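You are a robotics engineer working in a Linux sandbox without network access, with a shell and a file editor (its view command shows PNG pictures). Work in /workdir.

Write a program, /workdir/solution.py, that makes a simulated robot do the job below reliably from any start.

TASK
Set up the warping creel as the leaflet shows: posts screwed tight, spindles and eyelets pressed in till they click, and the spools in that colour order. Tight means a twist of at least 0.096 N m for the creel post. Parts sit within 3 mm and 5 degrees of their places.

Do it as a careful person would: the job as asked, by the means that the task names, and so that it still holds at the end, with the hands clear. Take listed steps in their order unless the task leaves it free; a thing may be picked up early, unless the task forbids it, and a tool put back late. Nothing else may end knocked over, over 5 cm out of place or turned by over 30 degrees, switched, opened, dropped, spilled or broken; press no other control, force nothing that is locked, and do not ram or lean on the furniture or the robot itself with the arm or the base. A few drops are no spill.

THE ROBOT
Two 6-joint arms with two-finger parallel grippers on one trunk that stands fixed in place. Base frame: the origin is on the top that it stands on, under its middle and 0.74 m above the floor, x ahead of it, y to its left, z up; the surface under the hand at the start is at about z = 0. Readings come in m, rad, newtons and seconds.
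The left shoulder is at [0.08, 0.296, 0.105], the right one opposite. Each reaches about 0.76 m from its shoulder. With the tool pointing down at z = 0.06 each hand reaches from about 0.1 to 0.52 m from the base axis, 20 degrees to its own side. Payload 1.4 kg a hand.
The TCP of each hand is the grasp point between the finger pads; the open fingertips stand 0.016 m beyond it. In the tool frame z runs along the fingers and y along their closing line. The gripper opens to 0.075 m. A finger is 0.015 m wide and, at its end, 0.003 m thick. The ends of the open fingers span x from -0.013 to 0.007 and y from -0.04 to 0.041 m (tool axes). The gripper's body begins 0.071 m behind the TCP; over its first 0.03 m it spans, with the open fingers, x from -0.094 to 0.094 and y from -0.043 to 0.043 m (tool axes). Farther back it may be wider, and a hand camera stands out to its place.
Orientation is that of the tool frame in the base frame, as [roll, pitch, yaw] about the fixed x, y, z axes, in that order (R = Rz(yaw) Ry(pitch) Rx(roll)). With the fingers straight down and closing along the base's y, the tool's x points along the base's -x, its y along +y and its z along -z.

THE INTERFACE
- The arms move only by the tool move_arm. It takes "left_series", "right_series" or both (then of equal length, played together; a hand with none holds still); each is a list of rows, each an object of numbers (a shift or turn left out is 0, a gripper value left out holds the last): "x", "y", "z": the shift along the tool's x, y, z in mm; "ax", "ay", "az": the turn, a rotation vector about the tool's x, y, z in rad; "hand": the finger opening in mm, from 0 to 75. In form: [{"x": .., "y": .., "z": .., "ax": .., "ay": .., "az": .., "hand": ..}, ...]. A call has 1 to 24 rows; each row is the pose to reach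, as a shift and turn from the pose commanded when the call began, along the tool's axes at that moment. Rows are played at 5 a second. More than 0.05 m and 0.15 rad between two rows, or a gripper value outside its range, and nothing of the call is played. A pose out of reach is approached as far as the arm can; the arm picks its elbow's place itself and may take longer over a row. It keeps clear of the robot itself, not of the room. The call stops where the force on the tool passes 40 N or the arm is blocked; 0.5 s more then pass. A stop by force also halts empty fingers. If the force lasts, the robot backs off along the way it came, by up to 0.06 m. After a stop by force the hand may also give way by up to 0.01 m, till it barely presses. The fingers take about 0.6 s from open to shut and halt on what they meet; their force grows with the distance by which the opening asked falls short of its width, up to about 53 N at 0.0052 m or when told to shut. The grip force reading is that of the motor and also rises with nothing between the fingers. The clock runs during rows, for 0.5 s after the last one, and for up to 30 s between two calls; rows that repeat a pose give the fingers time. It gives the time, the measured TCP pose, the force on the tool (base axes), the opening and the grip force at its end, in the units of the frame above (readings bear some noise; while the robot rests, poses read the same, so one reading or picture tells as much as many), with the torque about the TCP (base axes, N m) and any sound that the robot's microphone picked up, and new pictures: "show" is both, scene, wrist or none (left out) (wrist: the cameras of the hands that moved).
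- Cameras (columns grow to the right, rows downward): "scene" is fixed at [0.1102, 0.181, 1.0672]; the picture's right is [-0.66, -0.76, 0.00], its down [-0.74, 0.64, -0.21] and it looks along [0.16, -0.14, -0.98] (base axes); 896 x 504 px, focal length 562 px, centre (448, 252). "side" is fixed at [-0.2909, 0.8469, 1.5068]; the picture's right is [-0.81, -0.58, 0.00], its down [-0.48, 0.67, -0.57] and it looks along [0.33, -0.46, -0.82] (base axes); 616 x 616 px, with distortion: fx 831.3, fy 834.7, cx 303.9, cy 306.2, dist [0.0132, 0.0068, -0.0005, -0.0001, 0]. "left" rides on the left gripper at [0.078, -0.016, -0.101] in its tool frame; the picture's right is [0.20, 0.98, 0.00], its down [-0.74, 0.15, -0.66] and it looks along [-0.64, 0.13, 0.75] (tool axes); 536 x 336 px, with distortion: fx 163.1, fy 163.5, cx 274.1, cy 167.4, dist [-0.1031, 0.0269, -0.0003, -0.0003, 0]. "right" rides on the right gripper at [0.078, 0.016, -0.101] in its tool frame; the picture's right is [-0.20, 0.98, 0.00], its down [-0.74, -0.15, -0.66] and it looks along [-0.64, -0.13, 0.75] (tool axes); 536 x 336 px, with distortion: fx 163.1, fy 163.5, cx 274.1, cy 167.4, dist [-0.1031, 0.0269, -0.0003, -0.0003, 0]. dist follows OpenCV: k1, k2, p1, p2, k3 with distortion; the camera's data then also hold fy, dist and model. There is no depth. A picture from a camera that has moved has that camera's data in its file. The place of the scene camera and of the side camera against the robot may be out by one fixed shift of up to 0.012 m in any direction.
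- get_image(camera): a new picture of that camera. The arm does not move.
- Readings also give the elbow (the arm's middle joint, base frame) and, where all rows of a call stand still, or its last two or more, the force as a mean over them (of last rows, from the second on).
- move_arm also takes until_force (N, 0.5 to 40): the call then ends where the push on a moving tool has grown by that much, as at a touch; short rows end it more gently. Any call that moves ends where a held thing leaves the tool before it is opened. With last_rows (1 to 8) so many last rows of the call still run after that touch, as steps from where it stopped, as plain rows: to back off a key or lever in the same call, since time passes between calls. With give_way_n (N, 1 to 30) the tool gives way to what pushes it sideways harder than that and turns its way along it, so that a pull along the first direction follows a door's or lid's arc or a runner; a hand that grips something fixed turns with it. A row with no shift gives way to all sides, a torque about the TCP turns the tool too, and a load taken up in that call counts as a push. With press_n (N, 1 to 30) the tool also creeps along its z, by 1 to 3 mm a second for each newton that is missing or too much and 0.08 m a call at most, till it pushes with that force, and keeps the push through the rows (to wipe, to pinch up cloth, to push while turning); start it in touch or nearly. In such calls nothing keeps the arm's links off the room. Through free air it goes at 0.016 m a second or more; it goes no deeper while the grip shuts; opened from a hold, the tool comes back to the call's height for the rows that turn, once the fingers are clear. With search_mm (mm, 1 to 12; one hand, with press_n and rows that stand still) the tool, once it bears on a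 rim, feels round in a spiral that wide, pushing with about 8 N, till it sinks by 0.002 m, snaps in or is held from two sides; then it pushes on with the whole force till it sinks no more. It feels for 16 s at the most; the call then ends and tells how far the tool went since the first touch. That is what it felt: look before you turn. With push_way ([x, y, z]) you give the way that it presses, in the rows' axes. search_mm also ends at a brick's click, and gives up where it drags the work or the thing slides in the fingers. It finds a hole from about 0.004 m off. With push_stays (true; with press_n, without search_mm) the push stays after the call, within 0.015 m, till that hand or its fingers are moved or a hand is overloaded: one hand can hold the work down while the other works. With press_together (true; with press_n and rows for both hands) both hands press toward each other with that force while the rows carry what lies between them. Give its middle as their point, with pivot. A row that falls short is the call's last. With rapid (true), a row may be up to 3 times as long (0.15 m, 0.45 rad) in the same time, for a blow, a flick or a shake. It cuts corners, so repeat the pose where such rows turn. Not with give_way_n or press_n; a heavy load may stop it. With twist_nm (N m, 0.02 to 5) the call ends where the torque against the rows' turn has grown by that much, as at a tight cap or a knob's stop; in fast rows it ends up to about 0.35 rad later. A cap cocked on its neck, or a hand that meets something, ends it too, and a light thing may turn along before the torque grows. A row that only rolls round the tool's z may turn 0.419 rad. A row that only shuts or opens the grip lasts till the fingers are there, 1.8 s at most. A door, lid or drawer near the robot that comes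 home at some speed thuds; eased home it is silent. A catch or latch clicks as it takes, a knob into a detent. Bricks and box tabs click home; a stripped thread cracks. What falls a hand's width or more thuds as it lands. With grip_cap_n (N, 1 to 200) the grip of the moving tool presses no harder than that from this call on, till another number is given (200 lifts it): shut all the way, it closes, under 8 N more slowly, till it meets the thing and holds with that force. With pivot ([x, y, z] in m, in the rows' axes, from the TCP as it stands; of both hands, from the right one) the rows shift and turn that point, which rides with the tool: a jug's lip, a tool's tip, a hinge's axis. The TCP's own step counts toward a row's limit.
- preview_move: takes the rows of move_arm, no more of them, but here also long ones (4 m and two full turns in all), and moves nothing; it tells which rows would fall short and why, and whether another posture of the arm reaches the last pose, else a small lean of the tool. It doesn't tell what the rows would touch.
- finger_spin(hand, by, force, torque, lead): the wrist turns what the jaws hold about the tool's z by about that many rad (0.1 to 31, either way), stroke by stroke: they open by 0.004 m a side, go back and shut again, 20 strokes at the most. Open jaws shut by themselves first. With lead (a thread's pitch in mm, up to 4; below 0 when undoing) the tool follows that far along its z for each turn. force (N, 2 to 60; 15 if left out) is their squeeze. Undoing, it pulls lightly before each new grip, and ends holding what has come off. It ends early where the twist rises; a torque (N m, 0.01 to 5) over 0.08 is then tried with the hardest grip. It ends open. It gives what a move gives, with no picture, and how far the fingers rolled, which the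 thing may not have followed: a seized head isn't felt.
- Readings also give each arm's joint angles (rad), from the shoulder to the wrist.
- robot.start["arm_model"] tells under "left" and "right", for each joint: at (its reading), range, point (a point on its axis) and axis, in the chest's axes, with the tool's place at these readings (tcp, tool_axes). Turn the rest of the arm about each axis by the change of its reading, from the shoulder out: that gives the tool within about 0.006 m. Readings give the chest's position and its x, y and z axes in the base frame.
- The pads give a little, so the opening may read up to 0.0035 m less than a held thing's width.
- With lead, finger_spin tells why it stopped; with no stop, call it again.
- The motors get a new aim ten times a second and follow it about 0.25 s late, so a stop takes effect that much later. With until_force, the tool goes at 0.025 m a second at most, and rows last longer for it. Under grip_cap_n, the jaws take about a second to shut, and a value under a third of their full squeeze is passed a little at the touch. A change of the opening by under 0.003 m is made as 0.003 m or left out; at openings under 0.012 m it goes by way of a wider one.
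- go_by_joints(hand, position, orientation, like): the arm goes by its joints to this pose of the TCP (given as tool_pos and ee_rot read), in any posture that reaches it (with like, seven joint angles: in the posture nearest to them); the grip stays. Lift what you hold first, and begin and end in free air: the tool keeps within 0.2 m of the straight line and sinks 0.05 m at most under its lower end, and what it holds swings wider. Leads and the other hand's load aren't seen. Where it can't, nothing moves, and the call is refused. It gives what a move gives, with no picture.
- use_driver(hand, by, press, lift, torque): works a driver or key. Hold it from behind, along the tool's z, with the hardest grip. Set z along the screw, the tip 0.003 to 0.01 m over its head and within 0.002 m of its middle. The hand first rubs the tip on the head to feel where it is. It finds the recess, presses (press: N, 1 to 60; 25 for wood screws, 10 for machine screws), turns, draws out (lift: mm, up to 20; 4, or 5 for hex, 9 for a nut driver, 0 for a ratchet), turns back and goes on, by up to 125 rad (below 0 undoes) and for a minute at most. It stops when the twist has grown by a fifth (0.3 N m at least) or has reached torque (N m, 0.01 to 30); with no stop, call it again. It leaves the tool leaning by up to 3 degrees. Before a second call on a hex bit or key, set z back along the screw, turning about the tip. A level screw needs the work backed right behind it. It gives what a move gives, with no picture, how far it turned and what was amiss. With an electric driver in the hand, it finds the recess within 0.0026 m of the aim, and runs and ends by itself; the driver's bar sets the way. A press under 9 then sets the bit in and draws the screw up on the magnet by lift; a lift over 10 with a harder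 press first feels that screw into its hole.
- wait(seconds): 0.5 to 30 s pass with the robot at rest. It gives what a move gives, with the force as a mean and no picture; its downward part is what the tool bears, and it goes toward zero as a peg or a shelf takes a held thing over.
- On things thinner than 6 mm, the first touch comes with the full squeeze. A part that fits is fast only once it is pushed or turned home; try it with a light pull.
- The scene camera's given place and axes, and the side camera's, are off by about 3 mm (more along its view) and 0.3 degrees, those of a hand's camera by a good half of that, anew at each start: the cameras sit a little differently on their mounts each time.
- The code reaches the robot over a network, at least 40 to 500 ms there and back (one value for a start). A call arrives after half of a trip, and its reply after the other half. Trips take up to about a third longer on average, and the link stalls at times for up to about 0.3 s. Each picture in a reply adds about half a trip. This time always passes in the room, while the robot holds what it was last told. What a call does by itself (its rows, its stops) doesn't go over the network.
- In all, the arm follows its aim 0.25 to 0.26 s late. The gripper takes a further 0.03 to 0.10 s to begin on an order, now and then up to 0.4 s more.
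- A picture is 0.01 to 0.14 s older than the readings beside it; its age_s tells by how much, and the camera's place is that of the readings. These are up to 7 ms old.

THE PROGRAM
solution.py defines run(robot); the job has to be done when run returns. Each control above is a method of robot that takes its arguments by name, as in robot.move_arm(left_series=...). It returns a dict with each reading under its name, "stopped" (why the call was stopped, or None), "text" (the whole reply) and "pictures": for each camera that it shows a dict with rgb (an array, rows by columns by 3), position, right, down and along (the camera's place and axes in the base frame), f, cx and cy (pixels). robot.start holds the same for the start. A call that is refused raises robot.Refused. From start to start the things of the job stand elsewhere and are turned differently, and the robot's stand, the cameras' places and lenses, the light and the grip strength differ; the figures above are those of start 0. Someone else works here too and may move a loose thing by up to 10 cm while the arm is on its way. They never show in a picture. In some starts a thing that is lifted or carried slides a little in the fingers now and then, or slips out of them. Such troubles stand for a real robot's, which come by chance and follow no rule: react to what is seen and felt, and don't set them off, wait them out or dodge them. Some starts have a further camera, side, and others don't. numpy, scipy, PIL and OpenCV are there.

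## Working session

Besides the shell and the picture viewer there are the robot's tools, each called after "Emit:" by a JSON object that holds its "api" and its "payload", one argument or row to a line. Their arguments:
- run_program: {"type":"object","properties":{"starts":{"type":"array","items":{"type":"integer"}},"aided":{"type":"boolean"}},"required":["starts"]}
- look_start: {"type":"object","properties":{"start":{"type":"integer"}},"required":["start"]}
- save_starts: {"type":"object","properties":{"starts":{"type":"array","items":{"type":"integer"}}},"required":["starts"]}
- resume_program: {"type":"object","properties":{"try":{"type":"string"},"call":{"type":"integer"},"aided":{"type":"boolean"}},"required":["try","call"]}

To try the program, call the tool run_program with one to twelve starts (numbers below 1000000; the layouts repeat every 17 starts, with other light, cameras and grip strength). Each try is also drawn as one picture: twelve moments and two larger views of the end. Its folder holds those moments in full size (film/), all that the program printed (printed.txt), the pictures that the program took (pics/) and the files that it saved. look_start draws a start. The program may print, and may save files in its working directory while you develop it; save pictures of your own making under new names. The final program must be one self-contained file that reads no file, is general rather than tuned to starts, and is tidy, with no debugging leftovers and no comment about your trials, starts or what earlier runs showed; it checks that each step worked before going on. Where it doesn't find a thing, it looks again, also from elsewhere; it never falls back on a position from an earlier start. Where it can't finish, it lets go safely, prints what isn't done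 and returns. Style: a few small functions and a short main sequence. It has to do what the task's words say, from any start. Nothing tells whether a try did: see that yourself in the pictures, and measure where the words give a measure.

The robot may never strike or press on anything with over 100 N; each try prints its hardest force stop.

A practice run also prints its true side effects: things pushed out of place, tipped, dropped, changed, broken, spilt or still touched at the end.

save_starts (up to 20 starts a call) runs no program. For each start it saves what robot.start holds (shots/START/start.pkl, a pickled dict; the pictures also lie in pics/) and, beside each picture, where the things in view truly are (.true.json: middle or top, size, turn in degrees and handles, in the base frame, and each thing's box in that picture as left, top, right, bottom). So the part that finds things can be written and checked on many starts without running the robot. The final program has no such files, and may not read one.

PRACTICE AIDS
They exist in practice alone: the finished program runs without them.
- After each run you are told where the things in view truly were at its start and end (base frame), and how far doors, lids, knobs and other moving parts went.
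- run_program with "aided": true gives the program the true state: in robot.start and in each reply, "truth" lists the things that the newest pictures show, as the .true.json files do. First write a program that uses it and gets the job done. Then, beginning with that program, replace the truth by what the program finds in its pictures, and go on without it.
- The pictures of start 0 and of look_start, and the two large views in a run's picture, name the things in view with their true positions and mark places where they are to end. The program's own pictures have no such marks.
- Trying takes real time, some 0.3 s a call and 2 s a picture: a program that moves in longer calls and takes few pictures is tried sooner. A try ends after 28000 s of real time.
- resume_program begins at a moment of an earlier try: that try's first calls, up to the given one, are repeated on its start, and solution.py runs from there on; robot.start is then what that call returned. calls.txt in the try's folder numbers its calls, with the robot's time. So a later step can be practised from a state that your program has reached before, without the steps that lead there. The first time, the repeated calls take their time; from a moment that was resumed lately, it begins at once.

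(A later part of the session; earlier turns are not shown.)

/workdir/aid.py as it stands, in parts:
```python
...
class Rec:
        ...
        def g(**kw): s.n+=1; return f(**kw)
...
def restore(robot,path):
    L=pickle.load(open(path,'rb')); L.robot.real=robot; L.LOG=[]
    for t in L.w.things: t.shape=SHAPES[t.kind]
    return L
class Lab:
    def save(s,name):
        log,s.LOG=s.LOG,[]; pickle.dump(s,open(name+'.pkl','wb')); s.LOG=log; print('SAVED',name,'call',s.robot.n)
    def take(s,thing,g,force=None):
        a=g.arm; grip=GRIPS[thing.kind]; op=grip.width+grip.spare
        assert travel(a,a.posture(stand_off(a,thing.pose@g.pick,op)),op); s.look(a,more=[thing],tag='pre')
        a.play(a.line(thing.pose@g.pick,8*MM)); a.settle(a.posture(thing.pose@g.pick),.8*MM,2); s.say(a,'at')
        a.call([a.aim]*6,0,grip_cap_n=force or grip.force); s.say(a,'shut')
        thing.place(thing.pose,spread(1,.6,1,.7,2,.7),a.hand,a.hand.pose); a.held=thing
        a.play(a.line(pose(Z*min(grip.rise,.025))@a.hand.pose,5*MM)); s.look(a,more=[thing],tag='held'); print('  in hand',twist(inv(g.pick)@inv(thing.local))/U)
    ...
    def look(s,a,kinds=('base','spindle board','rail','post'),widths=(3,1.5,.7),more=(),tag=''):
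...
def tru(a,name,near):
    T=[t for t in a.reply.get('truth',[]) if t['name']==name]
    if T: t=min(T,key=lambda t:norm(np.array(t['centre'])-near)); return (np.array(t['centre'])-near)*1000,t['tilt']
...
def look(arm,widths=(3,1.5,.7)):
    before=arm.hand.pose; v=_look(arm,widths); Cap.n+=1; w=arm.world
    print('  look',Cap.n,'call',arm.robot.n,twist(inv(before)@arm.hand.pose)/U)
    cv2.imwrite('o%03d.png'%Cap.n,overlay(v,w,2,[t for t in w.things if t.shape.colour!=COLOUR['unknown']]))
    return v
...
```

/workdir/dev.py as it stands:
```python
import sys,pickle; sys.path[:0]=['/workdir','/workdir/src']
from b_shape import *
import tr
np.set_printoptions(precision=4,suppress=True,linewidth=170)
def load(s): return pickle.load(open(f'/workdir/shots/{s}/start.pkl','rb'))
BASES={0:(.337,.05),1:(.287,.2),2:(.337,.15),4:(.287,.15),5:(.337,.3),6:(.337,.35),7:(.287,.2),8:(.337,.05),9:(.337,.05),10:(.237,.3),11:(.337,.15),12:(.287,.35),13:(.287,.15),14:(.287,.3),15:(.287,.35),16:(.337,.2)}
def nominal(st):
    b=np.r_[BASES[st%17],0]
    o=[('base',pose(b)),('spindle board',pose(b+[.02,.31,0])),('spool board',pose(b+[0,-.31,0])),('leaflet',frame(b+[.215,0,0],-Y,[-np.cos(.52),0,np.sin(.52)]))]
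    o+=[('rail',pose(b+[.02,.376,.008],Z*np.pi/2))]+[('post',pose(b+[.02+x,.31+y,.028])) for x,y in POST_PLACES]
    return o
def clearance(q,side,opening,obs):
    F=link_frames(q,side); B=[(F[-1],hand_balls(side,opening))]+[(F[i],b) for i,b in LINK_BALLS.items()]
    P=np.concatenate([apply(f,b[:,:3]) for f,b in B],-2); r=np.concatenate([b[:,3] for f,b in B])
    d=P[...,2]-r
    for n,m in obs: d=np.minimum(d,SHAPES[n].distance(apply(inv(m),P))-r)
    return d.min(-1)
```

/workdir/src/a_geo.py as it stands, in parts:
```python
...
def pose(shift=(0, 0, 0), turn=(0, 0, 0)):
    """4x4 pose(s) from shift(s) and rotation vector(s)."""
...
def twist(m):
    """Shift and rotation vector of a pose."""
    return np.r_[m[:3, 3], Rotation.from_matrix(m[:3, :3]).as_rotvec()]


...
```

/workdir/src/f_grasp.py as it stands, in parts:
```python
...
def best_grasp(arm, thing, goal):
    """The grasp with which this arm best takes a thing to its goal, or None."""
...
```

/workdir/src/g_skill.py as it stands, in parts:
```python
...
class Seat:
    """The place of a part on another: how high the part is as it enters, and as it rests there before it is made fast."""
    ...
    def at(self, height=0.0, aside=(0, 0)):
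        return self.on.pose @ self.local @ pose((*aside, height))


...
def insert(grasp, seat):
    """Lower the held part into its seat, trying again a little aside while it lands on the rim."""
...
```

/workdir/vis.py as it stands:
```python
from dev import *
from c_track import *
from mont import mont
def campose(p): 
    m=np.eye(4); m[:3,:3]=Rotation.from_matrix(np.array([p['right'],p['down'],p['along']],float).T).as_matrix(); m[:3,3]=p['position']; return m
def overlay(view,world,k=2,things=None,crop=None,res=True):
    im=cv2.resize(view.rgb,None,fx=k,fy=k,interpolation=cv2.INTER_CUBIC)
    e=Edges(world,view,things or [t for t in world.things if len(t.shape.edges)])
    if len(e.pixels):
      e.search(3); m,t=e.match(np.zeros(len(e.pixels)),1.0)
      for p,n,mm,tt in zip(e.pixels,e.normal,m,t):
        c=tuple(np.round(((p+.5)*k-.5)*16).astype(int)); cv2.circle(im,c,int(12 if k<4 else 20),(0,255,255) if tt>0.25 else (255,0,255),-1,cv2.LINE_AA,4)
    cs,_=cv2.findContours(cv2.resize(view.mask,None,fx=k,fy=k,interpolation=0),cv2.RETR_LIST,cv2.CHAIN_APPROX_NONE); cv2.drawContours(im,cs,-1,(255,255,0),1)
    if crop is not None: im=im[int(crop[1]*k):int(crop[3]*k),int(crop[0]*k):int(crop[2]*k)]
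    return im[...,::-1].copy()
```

```bash
cd /workdir && cat src/e_plan.py src/f_grasp.py src/g_skill.py aid.py
```

```text
from d_arm import *

# ---------------------------------------------------------------- keeping clear

DOWN = np.diag([-1.0, 1, -1, 1])
TRANSIT = 25 * MM
WEIGHTS = np.array([1, 1, 1, 0.5, 0.5, 0.25])


def ball_gap(a, a_radii, b, b_radii):
    square = (a * a).sum(-1)[..., None] + (b * b).sum(-1)[..., None, :] - 2 * a @ np.swapaxes(b, -1, -2)
    return (np.sqrt(np.maximum(square, 0)) - a_radii[:, None] - b_radii).min((-1, -2))


def solid_gap(things, centres, radii, limit=0.06):
    """For each set of balls the least gap to the things and the table, up to a limit."""
    gaps = np.minimum(centres[..., 2] - radii, limit)
    for thing in things:
        local, (lo, hi) = apply(inv(thing.pose), centres), thing.shape.bounds()
        near = np.maximum(lo - local, local - hi).max(-1) - radii < gaps
        gaps[near] = np.minimum(gaps[near], thing.shape.distance(local[near]) - np.broadcast_to(radii, near.shape)[near])
    return gaps.min(-1)


def clearance(arm, q, opening=None, ignore=(), load=None):
    """Least gap of the arm to anything, at postures q; load is a shape and its pose in the hand."""
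    frames, world = arm.frames(q), arm.world
    things = [thing for thing in world.things if thing not in ignore and thing is not arm.held]
    hand = hand_balls(arm.side, arm.opening if opening is None else opening)
    hand[2 * len(FINGER):, 3] += 4 * MM
    if load:
        balls = load[0].balls()
        hand = np.vstack([hand, np.c_[apply(load[1], balls[:, :3]), balls[:, 3]]])
    centres, radii = apply(frames[-1], hand[:, :3]), hand[:, 3]
    links = np.concatenate([apply(frames[i], balls[:, :3]) for i, balls in LINK_BALLS.items()], -2)
    link_radii = np.concatenate([balls[:, 3] for balls in LINK_BALLS.values()])
    outer = (hand[:, 2] > -0.125) & ((np.arange(len(hand)) % 3 == 0) | (radii > 0.015))
    gaps = [solid_gap(things, centres, radii),
            solid_gap([thing for thing in things if thing.kind != 'foot'], links, link_radii + 10 * MM),
            ball_gap(centres[:, outer], radii[outer], links[:, :10], link_radii[:10])]
    for other in world.nodes:
        if isinstance(other, Arm) and other is not arm:
            gaps.append(ball_gap(np.concatenate([centres[:, outer], links], 1), np.r_[radii[outer], link_radii] + 15 * MM,
                                 *(part[::2] for part in other.balls(other.q))))
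    return np.min(gaps, 0)


def load_of(arm):
    return arm.held and (arm.held.shape, inv(arm.hand.pose) @ arm.held.pose)


def usable(q):
    """Postures within the joints' ranges and not too near the shoulder's axis or a stretched elbow."""
    with np.errstate(invalid='ignore'):
        wrist = (LINKS[1, 0] + LINKS[2, 2] * np.sin(q[..., 1]) + norm(LINKS[3]) * np.sin(q[..., 1] + q[..., 2] + 1.3306)
                 + LINKS[4, 0] * np.cos(q[..., 1:4].sum(-1)))
        return (joint_room(q) > 0.03) & (wrist > 0.05) & (q[..., 2] > -1.1)


def detours(arm, start, goal):
    """Postures that a way from start to goal might pass through."""
    rng, tools = np.random.default_rng(0), []
    for m in (arm.tool(start), arm.tool(goal)):
        inward = unit((SHOULDER[arm.side] - m[:3, 3]) * [1, 1, 0])
        tools += [pose(Z * up + back * inward) @ m for up in (0.04, 0.08, 0.14, 0.2) for back in (0, 0.05)]
        tools += [m @ pose(step) for step in (-0.05 * X, 0.09 * X, -0.05 * Z, -0.09 * Z)]
    return np.vstack([np.clip(arm.posture(np.array(tools)), LOW + 0.05, HIGH - 0.05),
                      [q - up * np.array([0, 1, 0.3, 0, 0, 0]) for q in (start, goal, (start + goal) / 2) for up in (0.15, 0.3, 0.5)],
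                      start + rng.uniform(-0.2, 1.2, (60, 6)) * (goal - start) + rng.normal([0, -0.3, -0.2, 0, 0, 0], 0.25, (60, 6))])


def route(arm, goal, opening, margin, slope):
    """Corners of a way through free air to a posture, or None; the gap kept grows by slope from both ends."""
    load, ends = load_of(arm), np.array([arm.q, goal])
    gaps, places = clearance(arm, ends, opening, load=load), forward(ends, arm.side)

    def free(a, b):
        q = np.linspace(a, b, 3 * len(arm.sweep(a, b)) + 4)
        m = forward(q, arm.side)[:, None]
        away = norm((m - places)[..., :3, 3], axis=-1) + 0.03 * norm((m - places)[..., :3, :3], axis=(-1, -2))
        wanted = np.minimum((gaps - 4 * MM + slope * away).min(1), margin)
        return (usable(q) | (away.min(1) < 0.05)).all() and all(
            (clearance(arm, q[k::3], opening, load=load) >= wanted[k::3]).all() for k in (1, 2, 0))

    if free(*ends):
        return [goal]
    vias = detours(arm, *ends)
    vias = vias[usable(vias)]
    points = np.vstack([ends, vias[clearance(arm, vias, opening, load=load) > 0.6 * margin]])
    length = norm((points[:, None] - points) * WEIGHTS, axis=-1) ** 1.3 + 0.1
    checked = np.eye(len(points), dtype=bool)
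    for _ in range(150):
        way, before = [1], dijkstra(length, indices=0, return_predecessors=True)[1]
        while way[0] > 0:
            way.insert(0, before[way[0]])
        if way[0] < 0:
            break
        for a, b in zip(way, way[1:]):
            if not (checked[a, b] or free(points[a], points[b])):
                length[a, b] = length[b, a] = 0
                break
            checked[a, b] = checked[b, a] = True
        else:
            return list(points[way[1:]])
    return None


def travel(arm, goal, opening=None):
    """Go through free air to a posture; tells whether the arm got there."""
    if joint_room(goal) <= 0:
        return False
    for margin, slope, step in ((TRANSIT, 0.2, 35 * MM), (0.5 * TRANSIT, 0.06, 18 * MM)):
        corners = route(arm, goal, max(arm.opening, opening or 0), margin, slope)
        if corners:
            rows = [q for a, b in zip([arm.q] + corners, corners) for q in (*arm.sweep(a, b, step), b)]
            return arm.play(rows, opening, rest=0)
    return False


def effort(arm, q):
    return norm((q - arm.q) * WEIGHTS, axis=-1)


def viewpoints(arm, target, distance, slant, seed=0):
    """Free postures from which the hand's camera looks down at a point, the handiest first."""
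    rng, n = np.random.default_rng(seed), 1500
    lean = heading(rng.uniform(0, 2 * np.pi, n)) * (slant * np.sqrt(rng.uniform(0, 1, n)))[:, None]
    eye = pose(target, lean) @ pose((0, 0, 0), Z * rng.uniform(0, 2 * np.pi, (n, 1))) @ pose(Z * distance) @ DOWN
    q = arm.posture(eye @ pose((0, 0, 0), rng.normal([-0.1, 0, 0], [0.1, 0.15, 0], (n, 3))) @ inv(arm.camera.local))
    q = q[usable(q) & (joint_room(q) > 0.08)][:150]
    q = q[clearance(arm, q, load=load_of(arm)) > TRANSIT] if len(q) else q
    return q[np.argsort(effort(arm, q))]
from e_plan import *

# ---------------------------------------------------------------- choosing a grasp

PAD = -3 * MM
Grip = namedtuple('Grip', 'heights reaches width spare force rise')
# Heights at which to hold a kind of thing, how far beyond the TCP it may lie, its width, the spare opening,
# the squeeze, and how far it has to rise to come clear of its seat.
GRIPS = {'post': Grip((0.12, 0.135, 0.1, 0.08), (0.006, 0.0105), 0.02, 0.022, 35, 0.016),
         'spindle': Grip((0.035, 0.02, 0.05, 0.07), (0.008, 0.0115), 0.012, 0.016, 35, 0.022),
         'eyelet': Grip((0.0065,), (0.007, 0.009, 0.011), 0.019, 0.012, 25, 0.02),
         'rail': Grip((0.011,), (0.008,), 0.03, 0.014, 45, 0.018),
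         **dict.fromkeys(('blue', 'white', 'red', 'yellow'), Grip((0.05, 0.06, 0.035), (0.006,), 0.046, 0.014, 25, 0.102))}
Grasp = namedtuple('Grasp', 'merit arm pick put')


def about_z(angles):
    return pose((0, 0, 0), Z * np.asarray(angles)[..., None])


def grasp_pose(height, lean, reach):
    """The tool in the frame of a thing that it holds."""
    return pose(Z * height, Y * lean) @ DOWN @ pose((-PAD, 0, -reach))


def ease(arm, tools, opening, rise, ignore):
    """How well each of these tool poses, and the way straight up from it, suits the arm; -inf where it won't do."""
    merit = np.full(tools.shape[:-2], -np.inf)
    good = (np.abs(tools[..., 2, 1]) < 0.4) & (tools[..., 2, 2] < 0.1)
    good[good] = joint_room(inverse(inv(arm.foot()) @ tools[good], arm.side)) > -0.1
    if not good.any():
        return merit
    q = arm.posture(pose(Z * np.array([0, 3 * MM, rise / 2, rise])[:, None, None]) @ tools[good])
    fine = usable(q).all(0)
    gaps = np.zeros(q.shape[:2])
    for k in range(4):
        if fine.any():
            gaps[k, fine] = clearance(arm, q[k, fine], opening, ignore)
            fine &= gaps[k] > 0.5 * MM
    gap = gaps[1:].min(0)
    value = (np.minimum(gap, 5 * MM) / MM + np.minimum(gap, 15 * MM) / (10 * MM) + 12 * np.minimum(joint_room(q).min(0), 0.12)
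             - 3 * np.abs(tools[good][:, 2, 1]) - tools[good][:, 2, 2])
    merit[good] = np.where(fine, value, -np.inf)
    return merit


def best_grasp(arm, thing, goal):
    """The grasp with which this arm best takes a thing to its goal, or None."""
    grip, turns = GRIPS[thing.kind], about_z(np.arange(0, 360, 10) * DEG)
    choices = [(grasp_pose(height, lean * DEG, reach), 0.3 * i + 150 * reach) for i, height in enumerate(grip.heights)
               for reach in grip.reaches for lean in range(-130, 131, 5)]
    holds, cost = (np.array(column) for column in zip(*choices))
    clear = thing.shape.distance(apply(holds, PALM[:, :3])).min(1) > 0.016
    holds, cost = holds[clear], cost[clear]
    picks = ease(arm, thing.pose @ turns @ holds[:, None], grip.width + grip.spare, min(grip.rise, 0.025), [thing])
    best = None
    for batch in np.array_split(np.argsort(cost - picks.max(1)), len(holds) // 24 + 1):
        batch = batch[np.isfinite(picks[batch].max(1))]
        if len(batch) == 0 or best and best.merit > picks[batch[0]].max() - cost[batch[0]] + 8.5:
            break
        puts = ease(arm, goal @ turns @ holds[batch, None], grip.width + 0.7 * grip.spare, grip.rise, [thing])
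        merit = picks[batch].max(1) + puts.max(1) - cost[batch]
        k = merit.argmax()
        if np.isfinite(merit[k]) and (best is None or merit[k] > best.merit):
            best = Grasp(merit[k], arm, turns[picks[batch[k]].argmax()] @ holds[batch[k]], turns[puts[k].argmax()] @ holds[batch[k]])
    return best


def stand_off(arm, tool, opening, distance=0.035):
    """The pose near this one from which the open hand has the clearest straight way to it."""
    ways = unit(np.array([Z, -tool[:3, 2], Z - tool[:3, 2], tool[:3, 0], tool[:3, 0] + Z, -tool[:3, 0] + Z, -tool[:3, 0]]))
    poses = pose(ways[:, None] * np.linspace(0.25, 1, 4)[:, None] * distance) @ tool
    q = arm.posture(poses)
    gaps = np.where(usable(q), clearance(arm, np.nan_to_num(q).reshape(-1, 6), opening).reshape(-1, 4), -1)
    merit = np.minimum(gaps.min(1), 4 * MM) + 0.1 * np.minimum(gaps[:, -1], 10 * MM) - 0.1 * MM * np.arange(len(ways))
    return poses[merit.argmax(), -1] if merit.max() > -0.5 else tool
from f_grasp import *

# ---------------------------------------------------------------- skills


class Snag(Exception):
    """A step didn't work out."""


def need(condition, complaint):
    if not condition:
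        raise Snag(complaint)


def log(*words):
    print(*words, flush=True)


class Seat:
    """The place of a part on another: how high the part is as it enters, and as it rests there before it is made fast."""

    def __init__(self, kind, on, place, entry, rest=0.0):
        self.kind, self.on, self.local, self.entry, self.rest, self.part = kind, on, pose(place), entry, rest, None

    def at(self, height=0.0, aside=(0, 0)):
        return self.on.pose @ self.local @ pose((*aside, height))


def arms_of(world):
    return [node for node in world.nodes if isinstance(node, Arm)]


def look(arm, widths=(3, 1.5, 0.7)):
    """Take a picture with the hand's camera and bring the model into line with it."""
    world = arm.world
    view = View(arm.robot.get_image(camera=arm.side)['pictures'][arm.side], arm.camera)
    for each in arms_of(world):
        view.hide(np.c_[each.balls(each.q)])
    things = [thing for thing in world.things if thing.shape.colour != COLOUR['unknown']]
    world.cov = world.fit(view, things, widths)
    return view


def take(thing, grasp):
    """Pick a thing up and lift it clear."""
    arm, grip = grasp.arm, GRIPS[thing.kind]
    opening = grip.width + grip.spare
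    need(travel(arm, arm.posture(stand_off(arm, thing.pose @ grasp.pick, opening)), opening), 'no way to the ' + thing.kind)
    look(arm)
    need(arm.move(thing.pose @ grasp.pick, 8 * MM), 'stopped short of the ' + thing.kind)
    arm.grip(0, grip.force)
    need(abs(arm.opening - grip.width + 1.3 * MM) < 2.5 * MM, 'the fingers missed the ' + thing.kind)
    hand, held = arm.hand.pose, inv(arm.hand.pose) @ thing.pose
    thing.place(hand @ pose(-Y * apply(held, Z * grasp.pick[2, 3])[1]) @ held, spread(1, 0.5, 1, 0.7, 2, 0.7), arm.hand, hand)
    arm.held = thing
    need(arm.move(pose(Z * min(grip.rise, 0.025)) @ arm.hand.pose, 5 * MM), 'the %s did not come up' % thing.kind)
    look(arm)


def let_go(arm, parent=None):
    """Open the fingers and draw the hand back."""
    thing, grip = arm.held, GRIPS[arm.held.kind]
    arm.grip(grip.width + 0.7 * grip.spare)
    arm.held = None
    thing.place(thing.pose, spread(1, 1, 1, 1.5, 1.5, 0), parent)
    look(arm)
    arm.move(stand_off(arm, arm.hand.pose, arm.opening))


def insert(grasp, seat):
    """Lower the held part into its seat, trying again a little aside while it lands on the rim."""
    arm, thing = grasp.arm, grasp.arm.held

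    def tool(height, aside=(0, 0)):
        return seat.at(height, aside) @ grasp.put @ inv(grasp.pick) @ inv(thing.local)

    def tip():
        return apply(inv(seat.at()) @ thing.pose, -Z * seat.entry * (seat.kind in ('post', 'spindle', 'eyelet'))) * [1, 1, 0] \
            + Z * (inv(seat.at()) @ thing.pose)[2, 3]

    need(travel(arm, arm.posture(tool(seat.entry + 0.012))), 'no way to the seat of the ' + thing.kind)
    drift = np.zeros(2)
    for attempt in range(14):
        look(arm)
        aside = heading(2.4 * attempt)[:2] * np.clip(0.35 * (attempt - 1), 0, 2.5) * MM
        arm.move(tool(seat.entry + 0.004, aside - drift), 4 * MM)
        look(arm)
        before = tip()
        need(arm.move(tool(seat.entry - 0.0045, aside - drift), 3 * MM), 'stopped at the seat of the ' + thing.kind)
        log('   peck', attempt, aside / MM, 'hover', before / MM, 'then', tip() / MM, arm.force)
        if tip()[2] < seat.entry - 0.0028:
            arm.move(tool(seat.rest - 0.001), 4 * MM)
            log('   down', tip() / MM, arm.force)
            if tip()[2] < seat.rest + 0.003:
                return
        else:
            drift += 0.5 * (tip()[:2] - aside)
        arm.move(tool(seat.entry + 0.012, aside - drift), 6 * MM)
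        arm.world.forget(thing, 1, spread(0.4, 0.4, 0.4, 0.7, 0.7, 0))
    raise Snag('the %s did not go in' % thing.kind)
"""dev only: world from truth"""
import sys,pickle,os,time; sys.path[:0]=['/workdir','/workdir/src']
from g_skill import *
import dev,tr
np.set_printoptions(precision=2,suppress=True,linewidth=170)
U=spread(*[1]*6)
def extra(r): return [l[:200] for l in r['text'].split('\n') if not l.startswith(('t:','left_','right_','chest','left joints','right joints','stops so far'))]
def toolR(yaw,tilt,roll=0): return pose((0,0,0),Z*yaw*DEG)@pose((0,0,0),-Y*tilt*DEG)@DOWN@pose((0,0,0),Z*roll*DEG)
KIND={'creel post':('post',.076),'creel spindle':('spindle',.039),'guide eyelet':('eyelet',-.001),'warp spool':('white',.036),'guide rail':('rail',.01),'creel base':('base',.017)}
def true_pose(t,flip=1):
    k,h=KIND[t['name']]; c=np.array(t['centre']); yaw=t['yaw']*DEG; tilt=t['tilt']*DEG
    if k in('rail','base'): return k,pose(c-Z*h,Z*(yaw+np.pi/2))
    z=heading(yaw-np.pi/2)*np.sin(tilt)*flip+Z*np.cos(tilt)
    return k,frame(c-z*h,heading(yaw),z)
def all_truth(st):
    d=os.getcwd(); os.chdir('/workdir'); T=tr.truth(st%17); os.chdir(d); return T
def which(start):
    for s in dev.BASES:
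        if np.allclose(dev.load(s)['pictures']['scene']['position'],start['pictures']['scene']['position'],atol=1e-4): return s
from vis import overlay,mont
class Rec:
    def __init__(s,robot): s.real=robot; s.start=robot.start; s.n=0
    def __getstate__(s): return dict(n=s.n,start=None)
    def __getattr__(s,k):
        if k.startswith('__') or k=='real': raise AttributeError(k)
        f=getattr(s.real,k)
        def g(**kw): s.n+=1; return f(**kw)
        return g
def restore(robot,path):
    L=pickle.load(open(path,'rb')); L.robot.real=robot; L.LOG=[]
    for t in L.w.things: t.shape=SHAPES[t.kind]
    return L
class Lab:
    def save(s,name):
        log,s.LOG=s.LOG,[]; pickle.dump(s,open(name+'.pkl','wb')); s.LOG=log; print('SAVED',name,'call',s.robot.n)
    def take(s,thing,g,force=None):
        a=g.arm; grip=GRIPS[thing.kind]; op=grip.width+grip.spare
        assert travel(a,a.posture(stand_off(a,thing.pose@g.pick,op)),op); s.look(a,more=[thing],tag='pre')
        a.play(a.line(thing.pose@g.pick,8*MM)); a.settle(a.posture(thing.pose@g.pick),.8*MM,2); s.say(a,'at')
        a.call([a.aim]*6,0,grip_cap_n=force or grip.force); s.say(a,'shut')
        thing.place(thing.pose,spread(1,.6,1,.7,2,.7),a.hand,a.hand.pose); a.held=thing
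        a.play(a.line(pose(Z*min(grip.rise,.025))@a.hand.pose,5*MM)); s.look(a,more=[thing],tag='held'); print('  in hand',twist(inv(g.pick)@inv(thing.local))/U)
    def release(s,a,parent=None):
        thing=a.held; grip=GRIPS[thing.kind]; op=grip.width+.7*grip.spare
        a.call([a.aim]*3,op); a.held=None; thing.place(thing.pose,spread(1,1,1,1.5,1.5,0),parent); s.look(a,more=[thing],tag='released')
        a.play(a.line(stand_off(a,a.hand.pose,op)))
    def __init__(s,robot,st):
        robot=s.robot=Rec(robot); w=s.w=World(); s.arms={k:Arm(w,robot,k) for k in('left','right')}; s.n=0; s.LOG=[]
        b=np.r_[dev.BASES[st%17],0]; s.b=b; s.T={}; s.st=st
        def add(k,m,sig): n=Node(w,m,spread(*sig),kind=k); s.T.setdefault(k,[]).append(n); return n
        add('base',pose(b),(1,1,0,0,0,.2)); add('spindle board',pose(b+[.02,.31,0]),(2,2,0,0,0,.5)); add('spool board',pose(b+[0,-.31,0]),(9,9,0,0,0,3))
        add('leaflet',frame(b+[.215,0,0],-Y,[-np.cos(.52),0,np.sin(.52)]),[0]*6); add('mast',pose(),[0]*6)
        for y in(.3,-.3): add('foot',pose([.06,y,0]),[0]*6)
        for t in all_truth(st):
            if t['name'] in KIND and t['name']!='creel base':
                k,m=true_pose(t); add(k,m,(.6,.6,.6,.3,.3,.3))
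        s.base=s.T['base'][0]
    def say(s,a,tag):
        r=a.reply; print(tag,'t',r['t'],'tcp',a.hand.pose[:3,3]*1000,'F',a.force,'T',r[a.side+'_wrist_torque'],'open %.1f grip %.1f'%(a.opening*1000,r[a.side+'_grasp_force']),extra(r),flush=True)
    def truth(s,name,near):
        T=[t for t in s.last.get('truth',[]) if t['name']==name]
        if T: t=min(T,key=lambda t:norm(np.array(t['centre'])-near)); return t['centre'],t['yaw'],t['tilt']
    def look(s,a,kinds=('base','spindle board','rail','post'),widths=(3,1.5,.7),more=(),tag=''):
        r=s.last=s.robot.get_image(camera=a.side); p=r['pictures'][a.side]
        v=View(p,a.camera); v.hide(np.c_[a.balls(a.q)][:100])
        th=[t for t in s.w.things if t.kind in kinds or t in more]; before=a.hand.pose
        s.w.cov=s.w.fit(v,th,widths)
        E=Edges(s.w,v,th); E.search(3); m,t=E.match(np.zeros(len(E.pixels)),1.)
        s.n+=1; print('  look',s.n,tag,twist(inv(before)@a.hand.pose)/U,'trust %.2f'%t.mean())
        cv2.imwrite('o%02d.png'%s.n,overlay(v,s.w,2))
        s.LOG.append(dict(n=s.n,p=p,cam=v.pose,hand=a.hand.pose,opening=a.opening,side=a.side,things=[(t.kind,t.pose,t is a.held) for t in s.w.things],truth=r.get('truth')))
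        pickle.dump(s.LOG,open('log.pkl','wb'))
        return v
    def rise(s,a):
        q=a.q.copy(); m=a.hand.pose
        for up,tilt in((.04,0),(.08,12),(.12,25)):
            q=a.posture(pose(m[:3,3]+Z*up)@pose((0,0,0),-np.cross(Z,heading(a.q[0]))*tilt*DEG)@pose(-m[:3,3])@m)
            if joint_room(q)>0: a.play(a.sweep(a.q,q),rest=0)
    def calibrate(s,a,n=4):
        s.rise(a)
        for i,dy in enumerate((.05,-.05,.15,0)[:n]):
            Q=viewpoints(a,s.b+[0,dy if a.side=='left' else -dy-.1,.03],.26,.6,i)
            Q=Q[(Q[:,5]>0)==(i%2==0)] if len(Q[(Q[:,5]>0)==(i%2==0)]) else Q
            assert travel(a,Q[0]); s.views=getattr(s,"views",[])+[s.look(a,widths=(10,6,3,1.5,.7) if i<2 else (5,3,1.5,.7))]
        print(a.error[:6]/U,a.error[6:].reshape(3,6)/DEG)
    def options(s,a,at,grasps,opening,ignore,load=None,lift=(0,.03),turns=np.arange(0,360,10)*DEG):
        out=[]
        for G in grasps:
            M=at@pose((0,0,0),Z*turns[:,None])@G
            Q=np.array([a.posture(pose(Z*u)@M) for u in lift]); ok=usable(Q).all(0); c=np.full(len(M),-1.)
            if ok.any(): c[ok]=np.min([clearance(a,q[ok],opening,ignore) for q in Q],0)
            out.append((c,joint_room(Q).min(0),M))
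        return [np.array(x) for x in zip(*out)]
def resync(a):
    r=a.reply; m=a.reading(r)
    a.read(a.robot.go_by_joints(hand=a.side,position=m[:3,3].tolist(),orientation=r[a.side+'_ee_rot'],like=r[a.side+'_joint angles'])); a.aim=m
def tru(a,name,near):
    T=[t for t in a.reply.get('truth',[]) if t['name']==name]
    if T: t=min(T,key=lambda t:norm(np.array(t['centre'])-near)); return (np.array(t['centre'])-near)*1000,t['tilt']
def trials(L,a,thing,g,goal,entry,name,h,offs,mode):
    tgt=lambda up,d=(0,0):goal()@pose([d[0]*MM,d[1]*MM,up])@g.put@inv(g.pick)@inv(thing.local)
    def rel(): return (twist(inv(goal())@thing.pose@g.pick@inv(g.put))/U)[:5]
    c=L.b+(inv(L.base.pose)@goal())[:3,3]+Z*h
    for d in offs:
        a.play(a.line(tgt(entry+.007,d))); L.look(a,more=[thing]); a.play(a.line(tgt(entry+.002,d))); a.settle(a.posture(tgt(entry+.002,d)),.4*MM,2)
        print('OFF',d,'rel',rel(),tru(a,name,c))
        if mode=='search':
            a.call([a.aim]*2,press_n=8,search_mm=5,push_way=(-Z@a.hand.pose[:3,:3]).tolist())
        else:
            a.play(a.line(tgt(entry-.007,d),1.5*MM),rest=2)
        print('   ->',a.reply['t'],'rel',rel(),tru(a,name,c),'F',a.force,extra(a.reply))
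        up=entry+.007-rel()[2]*MM+(.008 if mode=='search' else .001)
        a.call([pose(Z*up*k/4)@a.aim for k in(1,2,3,4,4)]); resync(a)
        L.w.forget(thing,1,spread(1,1,1,1,1,0))
import g_skill
_look=g_skill.look
class Cap: n=0; LOG=[]
def look(arm,widths=(3,1.5,.7)):
    before=arm.hand.pose; v=_look(arm,widths); Cap.n+=1; w=arm.world
    print('  look',Cap.n,'call',arm.robot.n,twist(inv(before)@arm.hand.pose)/U)
    cv2.imwrite('o%03d.png'%Cap.n,overlay(v,w,2,[t for t in w.things if t.shape.colour!=COLOUR['unknown']]))
    return v
g_skill.look=look
def flips(L,views):
    from dims import trust
    T=[t for t in all_truth(L.st) if t['name'] in KIND and t['name']!='creel base']
    for t,n in zip(T,L.w.things[7:]):
        if n.kind in('spindle','eyelet') and t['tilt']>10:
            sc=[]
            for f in(1,-1): n.local=true_pose(t,f)[1]; sc.append(sum(trust(L.w,v,[n])[0] for v in views))
            n.local=true_pose(t,1 if sc[0]>sc[1] else -1)[1]
        if n.kind=='white':
            sc={}
            for c in('blue','white','red','yellow'): n.shape=SHAPES[c]; sc[c]=sum(trust(L.w,v,[n])[0] for v in views)
            n.kind=max(sc,key=sc.get); n.shape=SHAPES[n.kind]
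```

Emit:
{"api": "resume_program", "payload": {
  "try": "010_start13",
  "call": 26,
  "aided": true
}}

```text
start 13: the program ran to its end; ended at 272 s after 73 calls; force stops 0; side effects: none; picture: runs/012_start13/film.png
truly, at the start (base frame, m): warp spool middle [0.362, -0.205, 0.044], turned -90.0 degrees; warp spool middle [0.279, -0.129, 0.044], turned 2.0 degrees; warp spool middle [0.359, -0.079, 0.044], turned 109.0 degrees; warp spool middle [0.267, -0.205, 0.044], turned -90.0 degrees; guide rail middle [0.307, 0.526, 0.018], turned 0.0 degrees; creel spindle middle [0.415, 0.451, 0.019], turned -50.0 degrees; creel spindle middle [0.373, 0.324, 0.011], turned -108.0 degrees; creel spindle middle [0.268, 0.33, 0.011], turned -104.0 degrees; creel spindle middle [0.262, 0.46, 0.067], turned -90.0 degrees; creel post middle [0.352, 0.39, 0.104], turned -90.0 degrees; creel post middle [0.352, 0.46, 0.104], turned -90.0 degrees; guide eyelet middle [0.184, -0.038, 0.009], turned -132.0 degrees; guide eyelet middle [0.247, -0.241, 0.017], turned 49.0 degrees; guide eyelet middle [0.208, -0.015, 0.009], turned -16.0 degrees; guide eyelet middle [0.339, -0.253, 0.017], turned 88.0 degrees; spindle board middle [0.307, 0.46, 0.014], turned -90.0 degrees
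truly, at the end (base frame, m): warp spool middle [0.362, -0.205, 0.044], turned -90.0 degrees; warp spool middle [0.279, -0.129, 0.044], turned 2.0 degrees; warp spool middle [0.359, -0.079, 0.044], turned 109.0 degrees; warp spool middle [0.267, -0.205, 0.044], turned -90.0 degrees; guide rail middle [0.307, 0.526, 0.018], turned 0.0 degrees; creel spindle middle [0.415, 0.451, 0.019], turned -50.0 degrees; creel spindle middle [0.373, 0.324, 0.011], turned -108.0 degrees; creel spindle middle [0.268, 0.33, 0.011], turned -104.0 degrees; creel spindle middle [0.262, 0.46, 0.067], turned -90.0 degrees; creel post middle [0.29, 0.291, 0.109], turned -173.0 degrees; creel post middle [0.352, 0.46, 0.104], turned -90.0 degrees; guide eyelet middle [0.184, -0.038, 0.009], turned -132.0 degrees; guide eyelet middle [0.247, -0.241, 0.017], turned 49.0 degrees; guide eyelet middle [0.208, -0.015, 0.009], turned -16.0 degrees; guide eyelet middle [0.339, -0.253, 0.017], turned 88.0 degrees; towel middle [0.411, -0.412, 0.02], its own corners [[0.465, -0.498, 0.001], [0.46, -0.4, 0.001], [0.372, -0.345, 0.001], [0.344, -0.416, 0.001]], 17% lying open
0.02  0.59  0.57] F [-3.78  0.23 -0.23] T [-0.04, -0.01, 0.1] 12.2 [] [(0.11, -153.0, 0)]
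   lag [-0.37 -0.89  0.73  0.78  0.16  0.57] F [3.29 0.65 1.44] T [-0.01, -0.12, 0.09] 11.7 [] [(0.11, 123.0, 0)]
   lag [ 0.29 -1.    0.62  0.63 -0.13  1.13] F [ 3.24 -1.13  1.36] T [-0.12, -0.03, 0.07] 12.0 [] [(0.11, 45.0, 0)]
  look 6 call 67 [-0.34 -0.36  0.47 -0.14  0.01  0.  ]
SAVED s4 call 67
grip t 184.1 tcp [289.09 289.88 158.45] F [1.16 0.61 0.54] T [0.08, 0.02, -0.01] open 19.5 grip 6.5 []
   lag [-0.25  0.24 -0.57  0.18  0.56  0.62] F [-3.3   0.46  0.  ] T [-0.01, -0.02, 0.08] 6.4 [] [(0.11, -39.0, 0)]
   lag [-0.14 -0.73  0.66  0.83  0.24  0.67] F [5.39 0.51 3.17] T [-0.1, 0.02, 0.08] 6.6 [] [(0.109, -123.0, 0)]
   lag [ 0.22 -0.62  0.59  0.51 -0.41  0.99] F [ 2.86 -2.79  1.99] T [-0.01, -0.08, 0.08] 6.5 [] [(0.109, -157.0, 0)]
  look 7 call 75 [-0.84  0.18  0.57 -0.04 -0.05  0.25]
SAVED s5 call 75
grip t 209.6 tcp [289.08 289.12 158.88] F [2.1  1.17 1.71] T [-0.02, 0.05, -0.04] open 19.1 grip 17.3 []
   lag [-0.5   0.3  -0.59  0.03  0.41  1.3 ] F [-4.85  0.79  0.08] T [-0.08, -0.02, 0.16] 17.6 [] [(0.109, -171.0, 0)]
   lag [-0.52 -0.88  0.86  0.42  0.4   1.25] F [4.14 0.93 1.92] T [-0.08, 0.01, 0.19] 16.4 [] [(0.109, -171.0, 0)]
   lag [ 0.04 -0.9   0.87  0.5   0.05  1.4 ] F [ 1.42 -2.69  2.91] T [0.01, -0.08, 0.18] 16.1 [] [(0.109, -171.0, 0)]
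  look 8 call 83 [-0.53 -0.    0.64 -0.04 -0.    0.07]
SAVED s6 call 83
grip t 234.4 tcp [289.06 289.46 158.91] F [2.35 0.75 1.16] T [0.02, 0.25, -0.02] open 18.7 grip 33.3 []
   lag [-0.52  0.17 -0.28  0.46  1.37  2.23] F [-4.17  1.54  0.01] T [-0.01, -0.11, 0.3] 32.9 [] [(0.109, -171.0, 0)]
   lag [-0.51 -0.33  0.75  1.98 -0.56  1.55] F [ 4.98 -0.49  3.34] T [-0.06, 0.0, 0.22] 32.6 [] [(0.109, -171.0, 0)]
   lag [ 0.31 -0.82  0.82  0.71 -0.98  2.49] F [ 3.41 -3.91  2.82] T [-0.07, 0.12, 0.37] 33.3 [] [(0.109, -171.0, 0)]
  look 9 call 91 [-0.45 -0.17  0.54 -0.03 -0.05  0.1 ]
SAVED s7 call 91
grip t 258.7 tcp [288.86 290.09 159.52] F [3.24 1.35 2.84] T [-0.04, 0.28, -0.06] open 18.7 grip 59.3 []
   lag [-0.71  0.34 -0.4   0.57  1.01  3.16] F [-2.69  0.8  -0.34] T [0.06, 0.04, 0.45] 59.2 [] [(0.109, -171.0, 0)]
   lag [-0.53 -0.5   0.82  1.65 -0.17  3.  ] F [5.65 1.49 4.04] T [-0.29, 0.05, 0.44] 58.6 [] [(0.109, -171.0, 0)]
   lag [ 0.37 -0.69  0.87  0.75 -1.54  3.82] F [ 4.33 -3.28  2.91] T [-0.08, 0.27, 0.58] 58.9 [] [(0.109, -171.0, 0)]
  look 10 call 99 [-0.08  0.33 -0.26  0.06  0.04 -0.  ]
SAVED s8 call 99
```

```bash
cd /workdir && cat runs/012_start13/printed.txt | cut -c1-200; cat runs/012_start13/calls.txt | tail -50 | cut -c1-150
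```

```text
39 [ 0.13 -0.31  0.35  1.44 -0.01 -2.02] [-0.23 -0.3   0.34  1.44 -0.01  1.94]
  look 1 call 29 [ 0.44 -0.81 -0.2   0.09 -0.08  0.06]
grip t 57.4 tcp [289.89 287.6  157.34] F [-0.05  0.79  2.03] T [0.03, 0.09, -0.07] open 19.5 grip 9.3 []
   lag [-0.26  0.06 -0.79 -0.51 -0.26  0.36] F [-5.39  0.33  0.13] T [-0.03, -0.12, 0.07] 8.7 [] [(0.113, 105.0, 0)]
   lag [-0.2  -0.84  0.42  0.29  0.25  0.66] F [3.92 0.08 1.6 ] T [0.04, -0.04, 0.09] 10.2 [] [(0.113, 21.0, 0)]
   lag [-0.08 -0.78  0.34  0.71  0.66  0.42] F [ 2.97 -0.89  1.13] T [0.03, -0.07, 0.05] 9.2 [] [(0.112, -56.0, 0)]
  look 2 call 35 [ 0.48 -0.2   0.16  0.03  0.38 -0.09]
SAVED s0 call 35
grip t 82.5 tcp [287.47 289.9  158.25] F [1.3  1.19 1.12] T [0.03, -0.03, -0.03] open 19.1 grip 13.5 []
   lag [-0.2   0.13 -0.53  0.04  0.68  0.56] F [-2.91  1.14 -0.07] T [-0.15, -0.09, 0.08] 13.0 [] [(0.112, -140.0, 0)]
   lag [-0.15 -0.61  0.58  0.95  0.19  0.81] F [4.46 0.65 2.42] T [-0.07, 0.0, 0.06] 12.8 [] [(0.112, 136.0, 0)]
   lag [ 0.14 -0.64  0.44  0.55  0.08  0.55] F [ 2.94 -1.52  1.65] T [0.03, 0.03, 0.06] 12.6 [] [(0.112, 58.0, 0)]
  look 3 call 43 [-0.77  0.25  0.08 -0.12  0.08  0.16]
SAVED s1 call 43
grip t 107.7 tcp [288.94 289.47 158.17] F [2.68 0.7  1.98] T [0.01, 0.03, -0.02] open 19.5 grip 7.4 []
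   lag [-0.18  0.39 -0.81  0.21  0.55  0.64] F [-2.95  0.58  0.22] T [-0.08, 0.08, 0.05] 7.4 [] [(0.112, -25.0, 0)]
   lag [-0.26 -0.73  0.64  0.73  0.07  0.45] F [ 5.2  -0.3   2.82] T [-0.03, -0.03, 0.06] 6.8 [] [(0.111, -108.0, 0)]
   lag [ 0.37 -0.56  0.35  0.75 -0.12  0.68] F [ 3.82 -2.02  2.64] T [-0.02, 0.0, 0.07] 7.4 [] [(0.111, 175.0, 0)]
  look 4 call 51 [-0.66  0.04  0.43 -0.02 -0.07  0.21]
SAVED s2 call 51
grip t 133.3 tcp [288.75 288.51 159.02] F [1.52 0.75 1.  ] T [-0.03, 0.13, -0.06] open 19.1 grip 12.6 []
   lag [-0.19  0.07 -0.44 -0.32  0.49  0.7 ] F [-4.18  0.88 -0.01] T [-0.04, -0.07, 0.07] 12.3 [] [(0.111, 92.0, 0)]
   lag [-0.16 -0.67  0.64  0.61  0.38  0.63] F [5.12 0.08 3.  ] T [0.03, 0.13, 0.06] 12.3 [] [(0.111, 8.0, 0)]
   lag [ 0.15 -0.76  0.58  0.64  0.5   0.61] F [ 2.36 -1.44  2.65] T [-0.1, -0.12, 0.07] 12.3 [] [(0.11, -70.0, 0)]
  look 5 call 59 [-0.32 -0.17  0.37 -0.    0.04  0.08]
SAVED s3 call 59
grip t 158.8 tcp [288.94 289.34 158.18] F [1.82 0.68 1.4 ] T [0.06, 0.02, -0.02] open 19.1 grip 11.9 []
   lag [-0.26  0.27 -0.67  0.02  0.59  0.57] F [-3.78  0.23 -0.23] T [-0.04, -0.01, 0.1] 12.2 [] [(0.11, -153.0, 0)]
   lag [-0.37 -0.89  0.73  0.78  0.16  0.57] F [3.29 0.65 1.44] T [-0.01, -0.12, 0.09] 11.7 [] [(0.11, 123.0, 0)]
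   lag [ 0.29 -1.    0.62  0.63 -0.13  1.13] F [ 3.24 -1.13  1.36] T [-0.12, -0.03, 0.07] 12.0 [] [(0.11, 45.0, 0)]
  look 6 call 67 [-0.34 -0.36  0.47 -0.14  0.01  0.  ]
SAVED s4 call 67
grip t 184.1 tcp [289.09 289.88 158.45] F [1.16 0.61 0.54] T [0.08, 0.02, -0.01] open 19.5 grip 6.5 []
   lag [-0.25  0.24 -0.57  0.18  0.56  0.62] F [-3.3   0.46  0.  ] T [-0.01, -0.02, 0.08] 6.4 [] [(0.11, -39.0, 0)]
   lag [-0.14 -0.73  0.66  0.83  0.24  0.67] F [5.39 0.51 3.17] T [-0.1, 0.02, 0.08] 6.6 [] [(0.109, -123.0, 0)]
   lag [ 0.22 -0.62  0.59  0.51 -0.41  0.99] F [ 2.86 -2.79  1.99] T [-0.01, -0.08, 0.08] 6.5 [] [(0.109, -157.0, 0)]
  look 7 call 75 [-0.84  0.18  0.57 -0.04 -0.05  0.25]
SAVED s5 call 75
grip t 209.6 tcp [289.08 289.12 158.88] F [2.1  1.17 1.71] T [-0.02, 0.05, -0.04] open 19.1 grip 17.3 []
   lag [-0.5   0.3  -0.59  0.03  0.41  1.3 ] F [-4.85  0.79  0.08] T [-0.08, -0.02, 0.16] 17.6 [] [(0.109, -171.0, 0)]
   lag [-0.52 -0.88  0.86  0.42  0.4   1.25] F [4.14 0.93 1.92] T [-0.08, 0.01, 0.19] 16.4 [] [(0.109, -171.0, 0)]
   lag [ 0.04 -0.9   0.87  0.5   0.05  1.4 ] F [ 1.42 -2.69  2.91] T [0.01, -0.08, 0.18] 16.1 [] [(0.109, -171.0, 0)]
  look 8 call 83 [-0.53 -0.    0.64 -0.04 -0.    0.07]
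SAVED s6 call 83
grip t 234.4 tcp [289.06 289.46 158.91] F [2.35 0.75 1.16] T [0.02, 0.25, -0.02] open 18.7 grip 33.3 []
   lag [-0.52  0.17 -0.28  0.46  1.37  2.23] F [-4.17  1.54  0.01] T [-0.01, -0.11, 0.3] 32.9 [] [(0.109, -171.0, 0)]
   lag [-0.51 -0.33  0.75  1.98 -0.56  1.55] F [ 4.98 -0.49  3.34] T [-0.06, 0.0, 0.22] 32.6 [] [(0.109, -171.0, 0)]
   lag [ 0.31 -0.82  0.82  0.71 -0.98  2.49] F [ 3.41 -3.91  2.82] T [-0.07, 0.12, 0.37] 33.3 [] [(0.109, -171.0, 0)]
  look 9 call 91 [-0.45 -0.17  0.54 -0.03 -0.05  0.1 ]
SAVED s7 call 91
grip t 258.7 tcp [288.86 290.09 159.52] F [3.24 1.35 2.84] T [-0.04, 0.28, -0.06] open 18.7 grip 59.3 []
   lag [-0.71  0.34 -0.4   0.57  1.01  3.16] F [-2.69  0.8  -0.34] T [0.06, 0.04, 0.45] 59.2 [] [(0.109, -171.0, 0)]
   lag [-0.53 -0.5   0.82  1.65 -0.17  3.  ] F [5.65 1.49 4.04] T [-0.29, 0.05, 0.44] 58.6 [] [(0.109, -171.0, 0)]
   lag [ 0.37 -0.69  0.87  0.75 -1.54  3.82] F [ 4.33 -3.28  2.91] T [-0.08, 0.27, 0.58] 58.9 [] [(0.109, -171.0, 0)]
  look 10 call 99 [-0.08  0.33 -0.26  0.06  0.04 -0.  ]
SAVED s8 call 99
50 120.4 s move_arm
51 120.6 s get_image
52 126.5 s move_arm
53 130.4 s move_arm
54 133.3 s move_arm
55 136.9 s move_arm
56 140.6 s move_arm
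57 144.1 s move_arm
58 146.0 s move_arm
59 146.2 s get_image
60 152.1 s move_arm
61 155.9 s move_arm
62 158.8 s move_arm
63 162.5 s move_arm
64 166.2 s move_arm
65 169.7 s move_arm
66 171.2 s move_arm
67 171.3 s get_image
68 177.3 s move_arm
69 181.2 s move_arm
70 184.1 s move_arm
71 187.8 s move_arm
72 191.4 s move_arm
73 194.9 s move_arm
74 196.4 s move_arm
75 196.6 s get_image
76 202.7 s move_arm
77 206.6 s move_arm
78 209.6 s move_arm
79 213.3 s move_arm
80 217.0 s move_arm
81 220.5 s move_arm
82 222.0 s move_arm
83 222.2 s get_image
84 228.0 s move_arm
85 231.9 s move_arm
86 234.4 s move_arm
87 238.0 s move_arm
88 241.7 s move_arm
89 245.2 s move_arm
90 246.7 s move_arm
91 246.9 s get_image
92 252.7 s move_arm
93 256.6 s move_arm
94 258.7 s move_arm
95 262.4 s move_arm
96 266.1 s move_arm
97 269.6 s move_arm
98 271.5 s move_arm
99 271.6 s get_image
```

```bash
cd /workdir && ls -la --time-style=full-iso runs/012_start13 | head -8
cat > solution.py <<'E'
import sys; sys.path[:0]=['/workdir']
from aid import *
def run(robot):
    L=restore(robot,'/workdir/runs/010_start13/cal.pkl'); a=L.arms['left']
    sp=max(L.T['spindle'],key=lambda t:t.pose[2,3]); seat=Seat('spindle',L.base,(0,.033,BASE_TOP),.016,0.0)
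    t=time.time(); g=best_grasp(a,sp,seat.at()); print(time.time()-t,g.merit,twist(g.pick@DOWN)/U)
    take(sp,g); L.g=g; L.seat=seat; L.sp=sp; L.save('held')
    c=L.b+[0,.033,.073]
    try: insert(g,seat)
    except Snag as e: print(e)
    print(tru(a,'creel spindle',c)); look(a); print(tru(a,'creel spindle',c)); L.save('in')
E
sed -i 's/            if tip()\[2\] < seat.rest + 0.003:/            if tip()[2] < seat.rest + 0.003 or seat.kind != "post":/' src/g_skill.py
```

```text
total 52292
drwxr-xr-x  4 agent agent    4096 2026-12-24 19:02:04.551546890 +0000 .
drwxr-xr-x 14 agent agent    4096 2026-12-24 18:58:57.567537951 +0000 ..
-rw-r--r--  1 agent agent    1942 1970-01-01 00:00:00.000000000 +0000 calls.txt
drwxr-xr-x  2 agent agent    4096 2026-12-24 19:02:04.519546888 +0000 film
-rw-r--r--  1 agent agent 1502657 1970-01-01 00:00:00.000000000 +0000 film.png
-rw-r--r--  1 agent agent  840147 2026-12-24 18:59:06.619538384 +0000 o001.png
-rw-r--r--  1 agent agent  902585 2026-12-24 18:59:18.983538975 +0000 o002.png
```

Emit:
{"api": "resume_program", "payload": {
  "try": "010_start13",
  "call": 11,
  "aided": true
}}

```text
start 13: the program ran to its end; ended at 46 s after 13 calls; force stops 0; side effects: cr spindle is still touched; picture: runs/013_start13/film.png
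truly, at the start (base frame, m): warp spool middle [0.362, -0.205, 0.044], turned -90.0 degrees; warp spool middle [0.279, -0.129, 0.044], turned 2.0 degrees; warp spool middle [0.359, -0.079, 0.044], turned 109.0 degrees; warp spool middle [0.267, -0.205, 0.044], turned -90.0 degrees; guide rail middle [0.307, 0.526, 0.018], turned 0.0 degrees; creel spindle middle [0.415, 0.451, 0.019], turned -50.0 degrees; creel spindle middle [0.373, 0.324, 0.011], turned -108.0 degrees; creel spindle middle [0.268, 0.33, 0.011], turned -104.0 degrees; creel spindle middle [0.262, 0.46, 0.067], turned -90.0 degrees; creel post middle [0.352, 0.39, 0.104], turned -90.0 degrees; creel post middle [0.352, 0.46, 0.104], turned -90.0 degrees; guide eyelet middle [0.184, -0.038, 0.009], turned -132.0 degrees; guide eyelet middle [0.247, -0.241, 0.017], turned 49.0 degrees; guide eyelet middle [0.208, -0.015, 0.009], turned -16.0 degrees; guide eyelet middle [0.339, -0.253, 0.017], turned 88.0 degrees; spindle board middle [0.307, 0.46, 0.014], turned -90.0 degrees
truly, at the end (base frame, m): warp spool middle [0.362, -0.205, 0.044], turned -90.0 degrees; warp spool middle [0.279, -0.129, 0.044], turned 2.0 degrees; warp spool middle [0.359, -0.079, 0.044], turned 109.0 degrees; warp spool middle [0.267, -0.205, 0.044], turned -90.0 degrees; guide rail middle [0.307, 0.526, 0.018], turned 0.0 degrees; creel spindle middle [0.415, 0.451, 0.019], turned -50.0 degrees; creel spindle middle [0.373, 0.324, 0.011], turned -108.0 degrees; creel spindle middle [0.268, 0.33, 0.011], turned -104.0 degrees; creel spindle middle [0.287, 0.183, 0.073], turned -161.0 degrees; creel post middle [0.352, 0.39, 0.104], turned -90.0 degrees; creel post middle [0.352, 0.46, 0.104], turned -90.0 degrees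; guide eyelet middle [0.184, -0.038, 0.009], turned -132.0 degrees; guide eyelet middle [0.247, -0.241, 0.017], turned 49.0 degrees; guide eyelet middle [0.208, -0.015, 0.009], turned -16.0 degrees; guide eyelet middle [0.339, -0.253, 0.017], turned 88.0 degrees; creel base middle [0.287, 0.15, 0.017], turned -90.0 degrees
5.285312175750732 16.679999999999996 [  2.82  -1.03  43.     0.     0.   160.  ]
  look 1 call 13 [ 0.35  1.16  0.67  0.42  0.55 -0.44]
  look 2 call 17 [ 0.53 -0.64  0.72  0.    0.05  0.03]
SAVED held call 17
  look 3 call 19 [-0.75  0.22 -0.44 -0.07  0.1  -0.02]
  look 4 call 21 [-0.16 -0.07  0.18  0.04 -0.01  0.05]
   peck 0 [0. 0.] hover [-0.41 -0.91 19.54] then [ 0.45 -0.19 11.53] [ 3.2 -0.9  2.5]
   down [0.3  0.38 0.37] [-2.3  0.1  3.4]
(array([0., 0., 0.]), 1)
  look 5 call 24 [-0.22 -0.44 -0.31 -0.2  -0.05  0.26]
(array([0., 0., 0.]), 1)
SAVED in call 24
```

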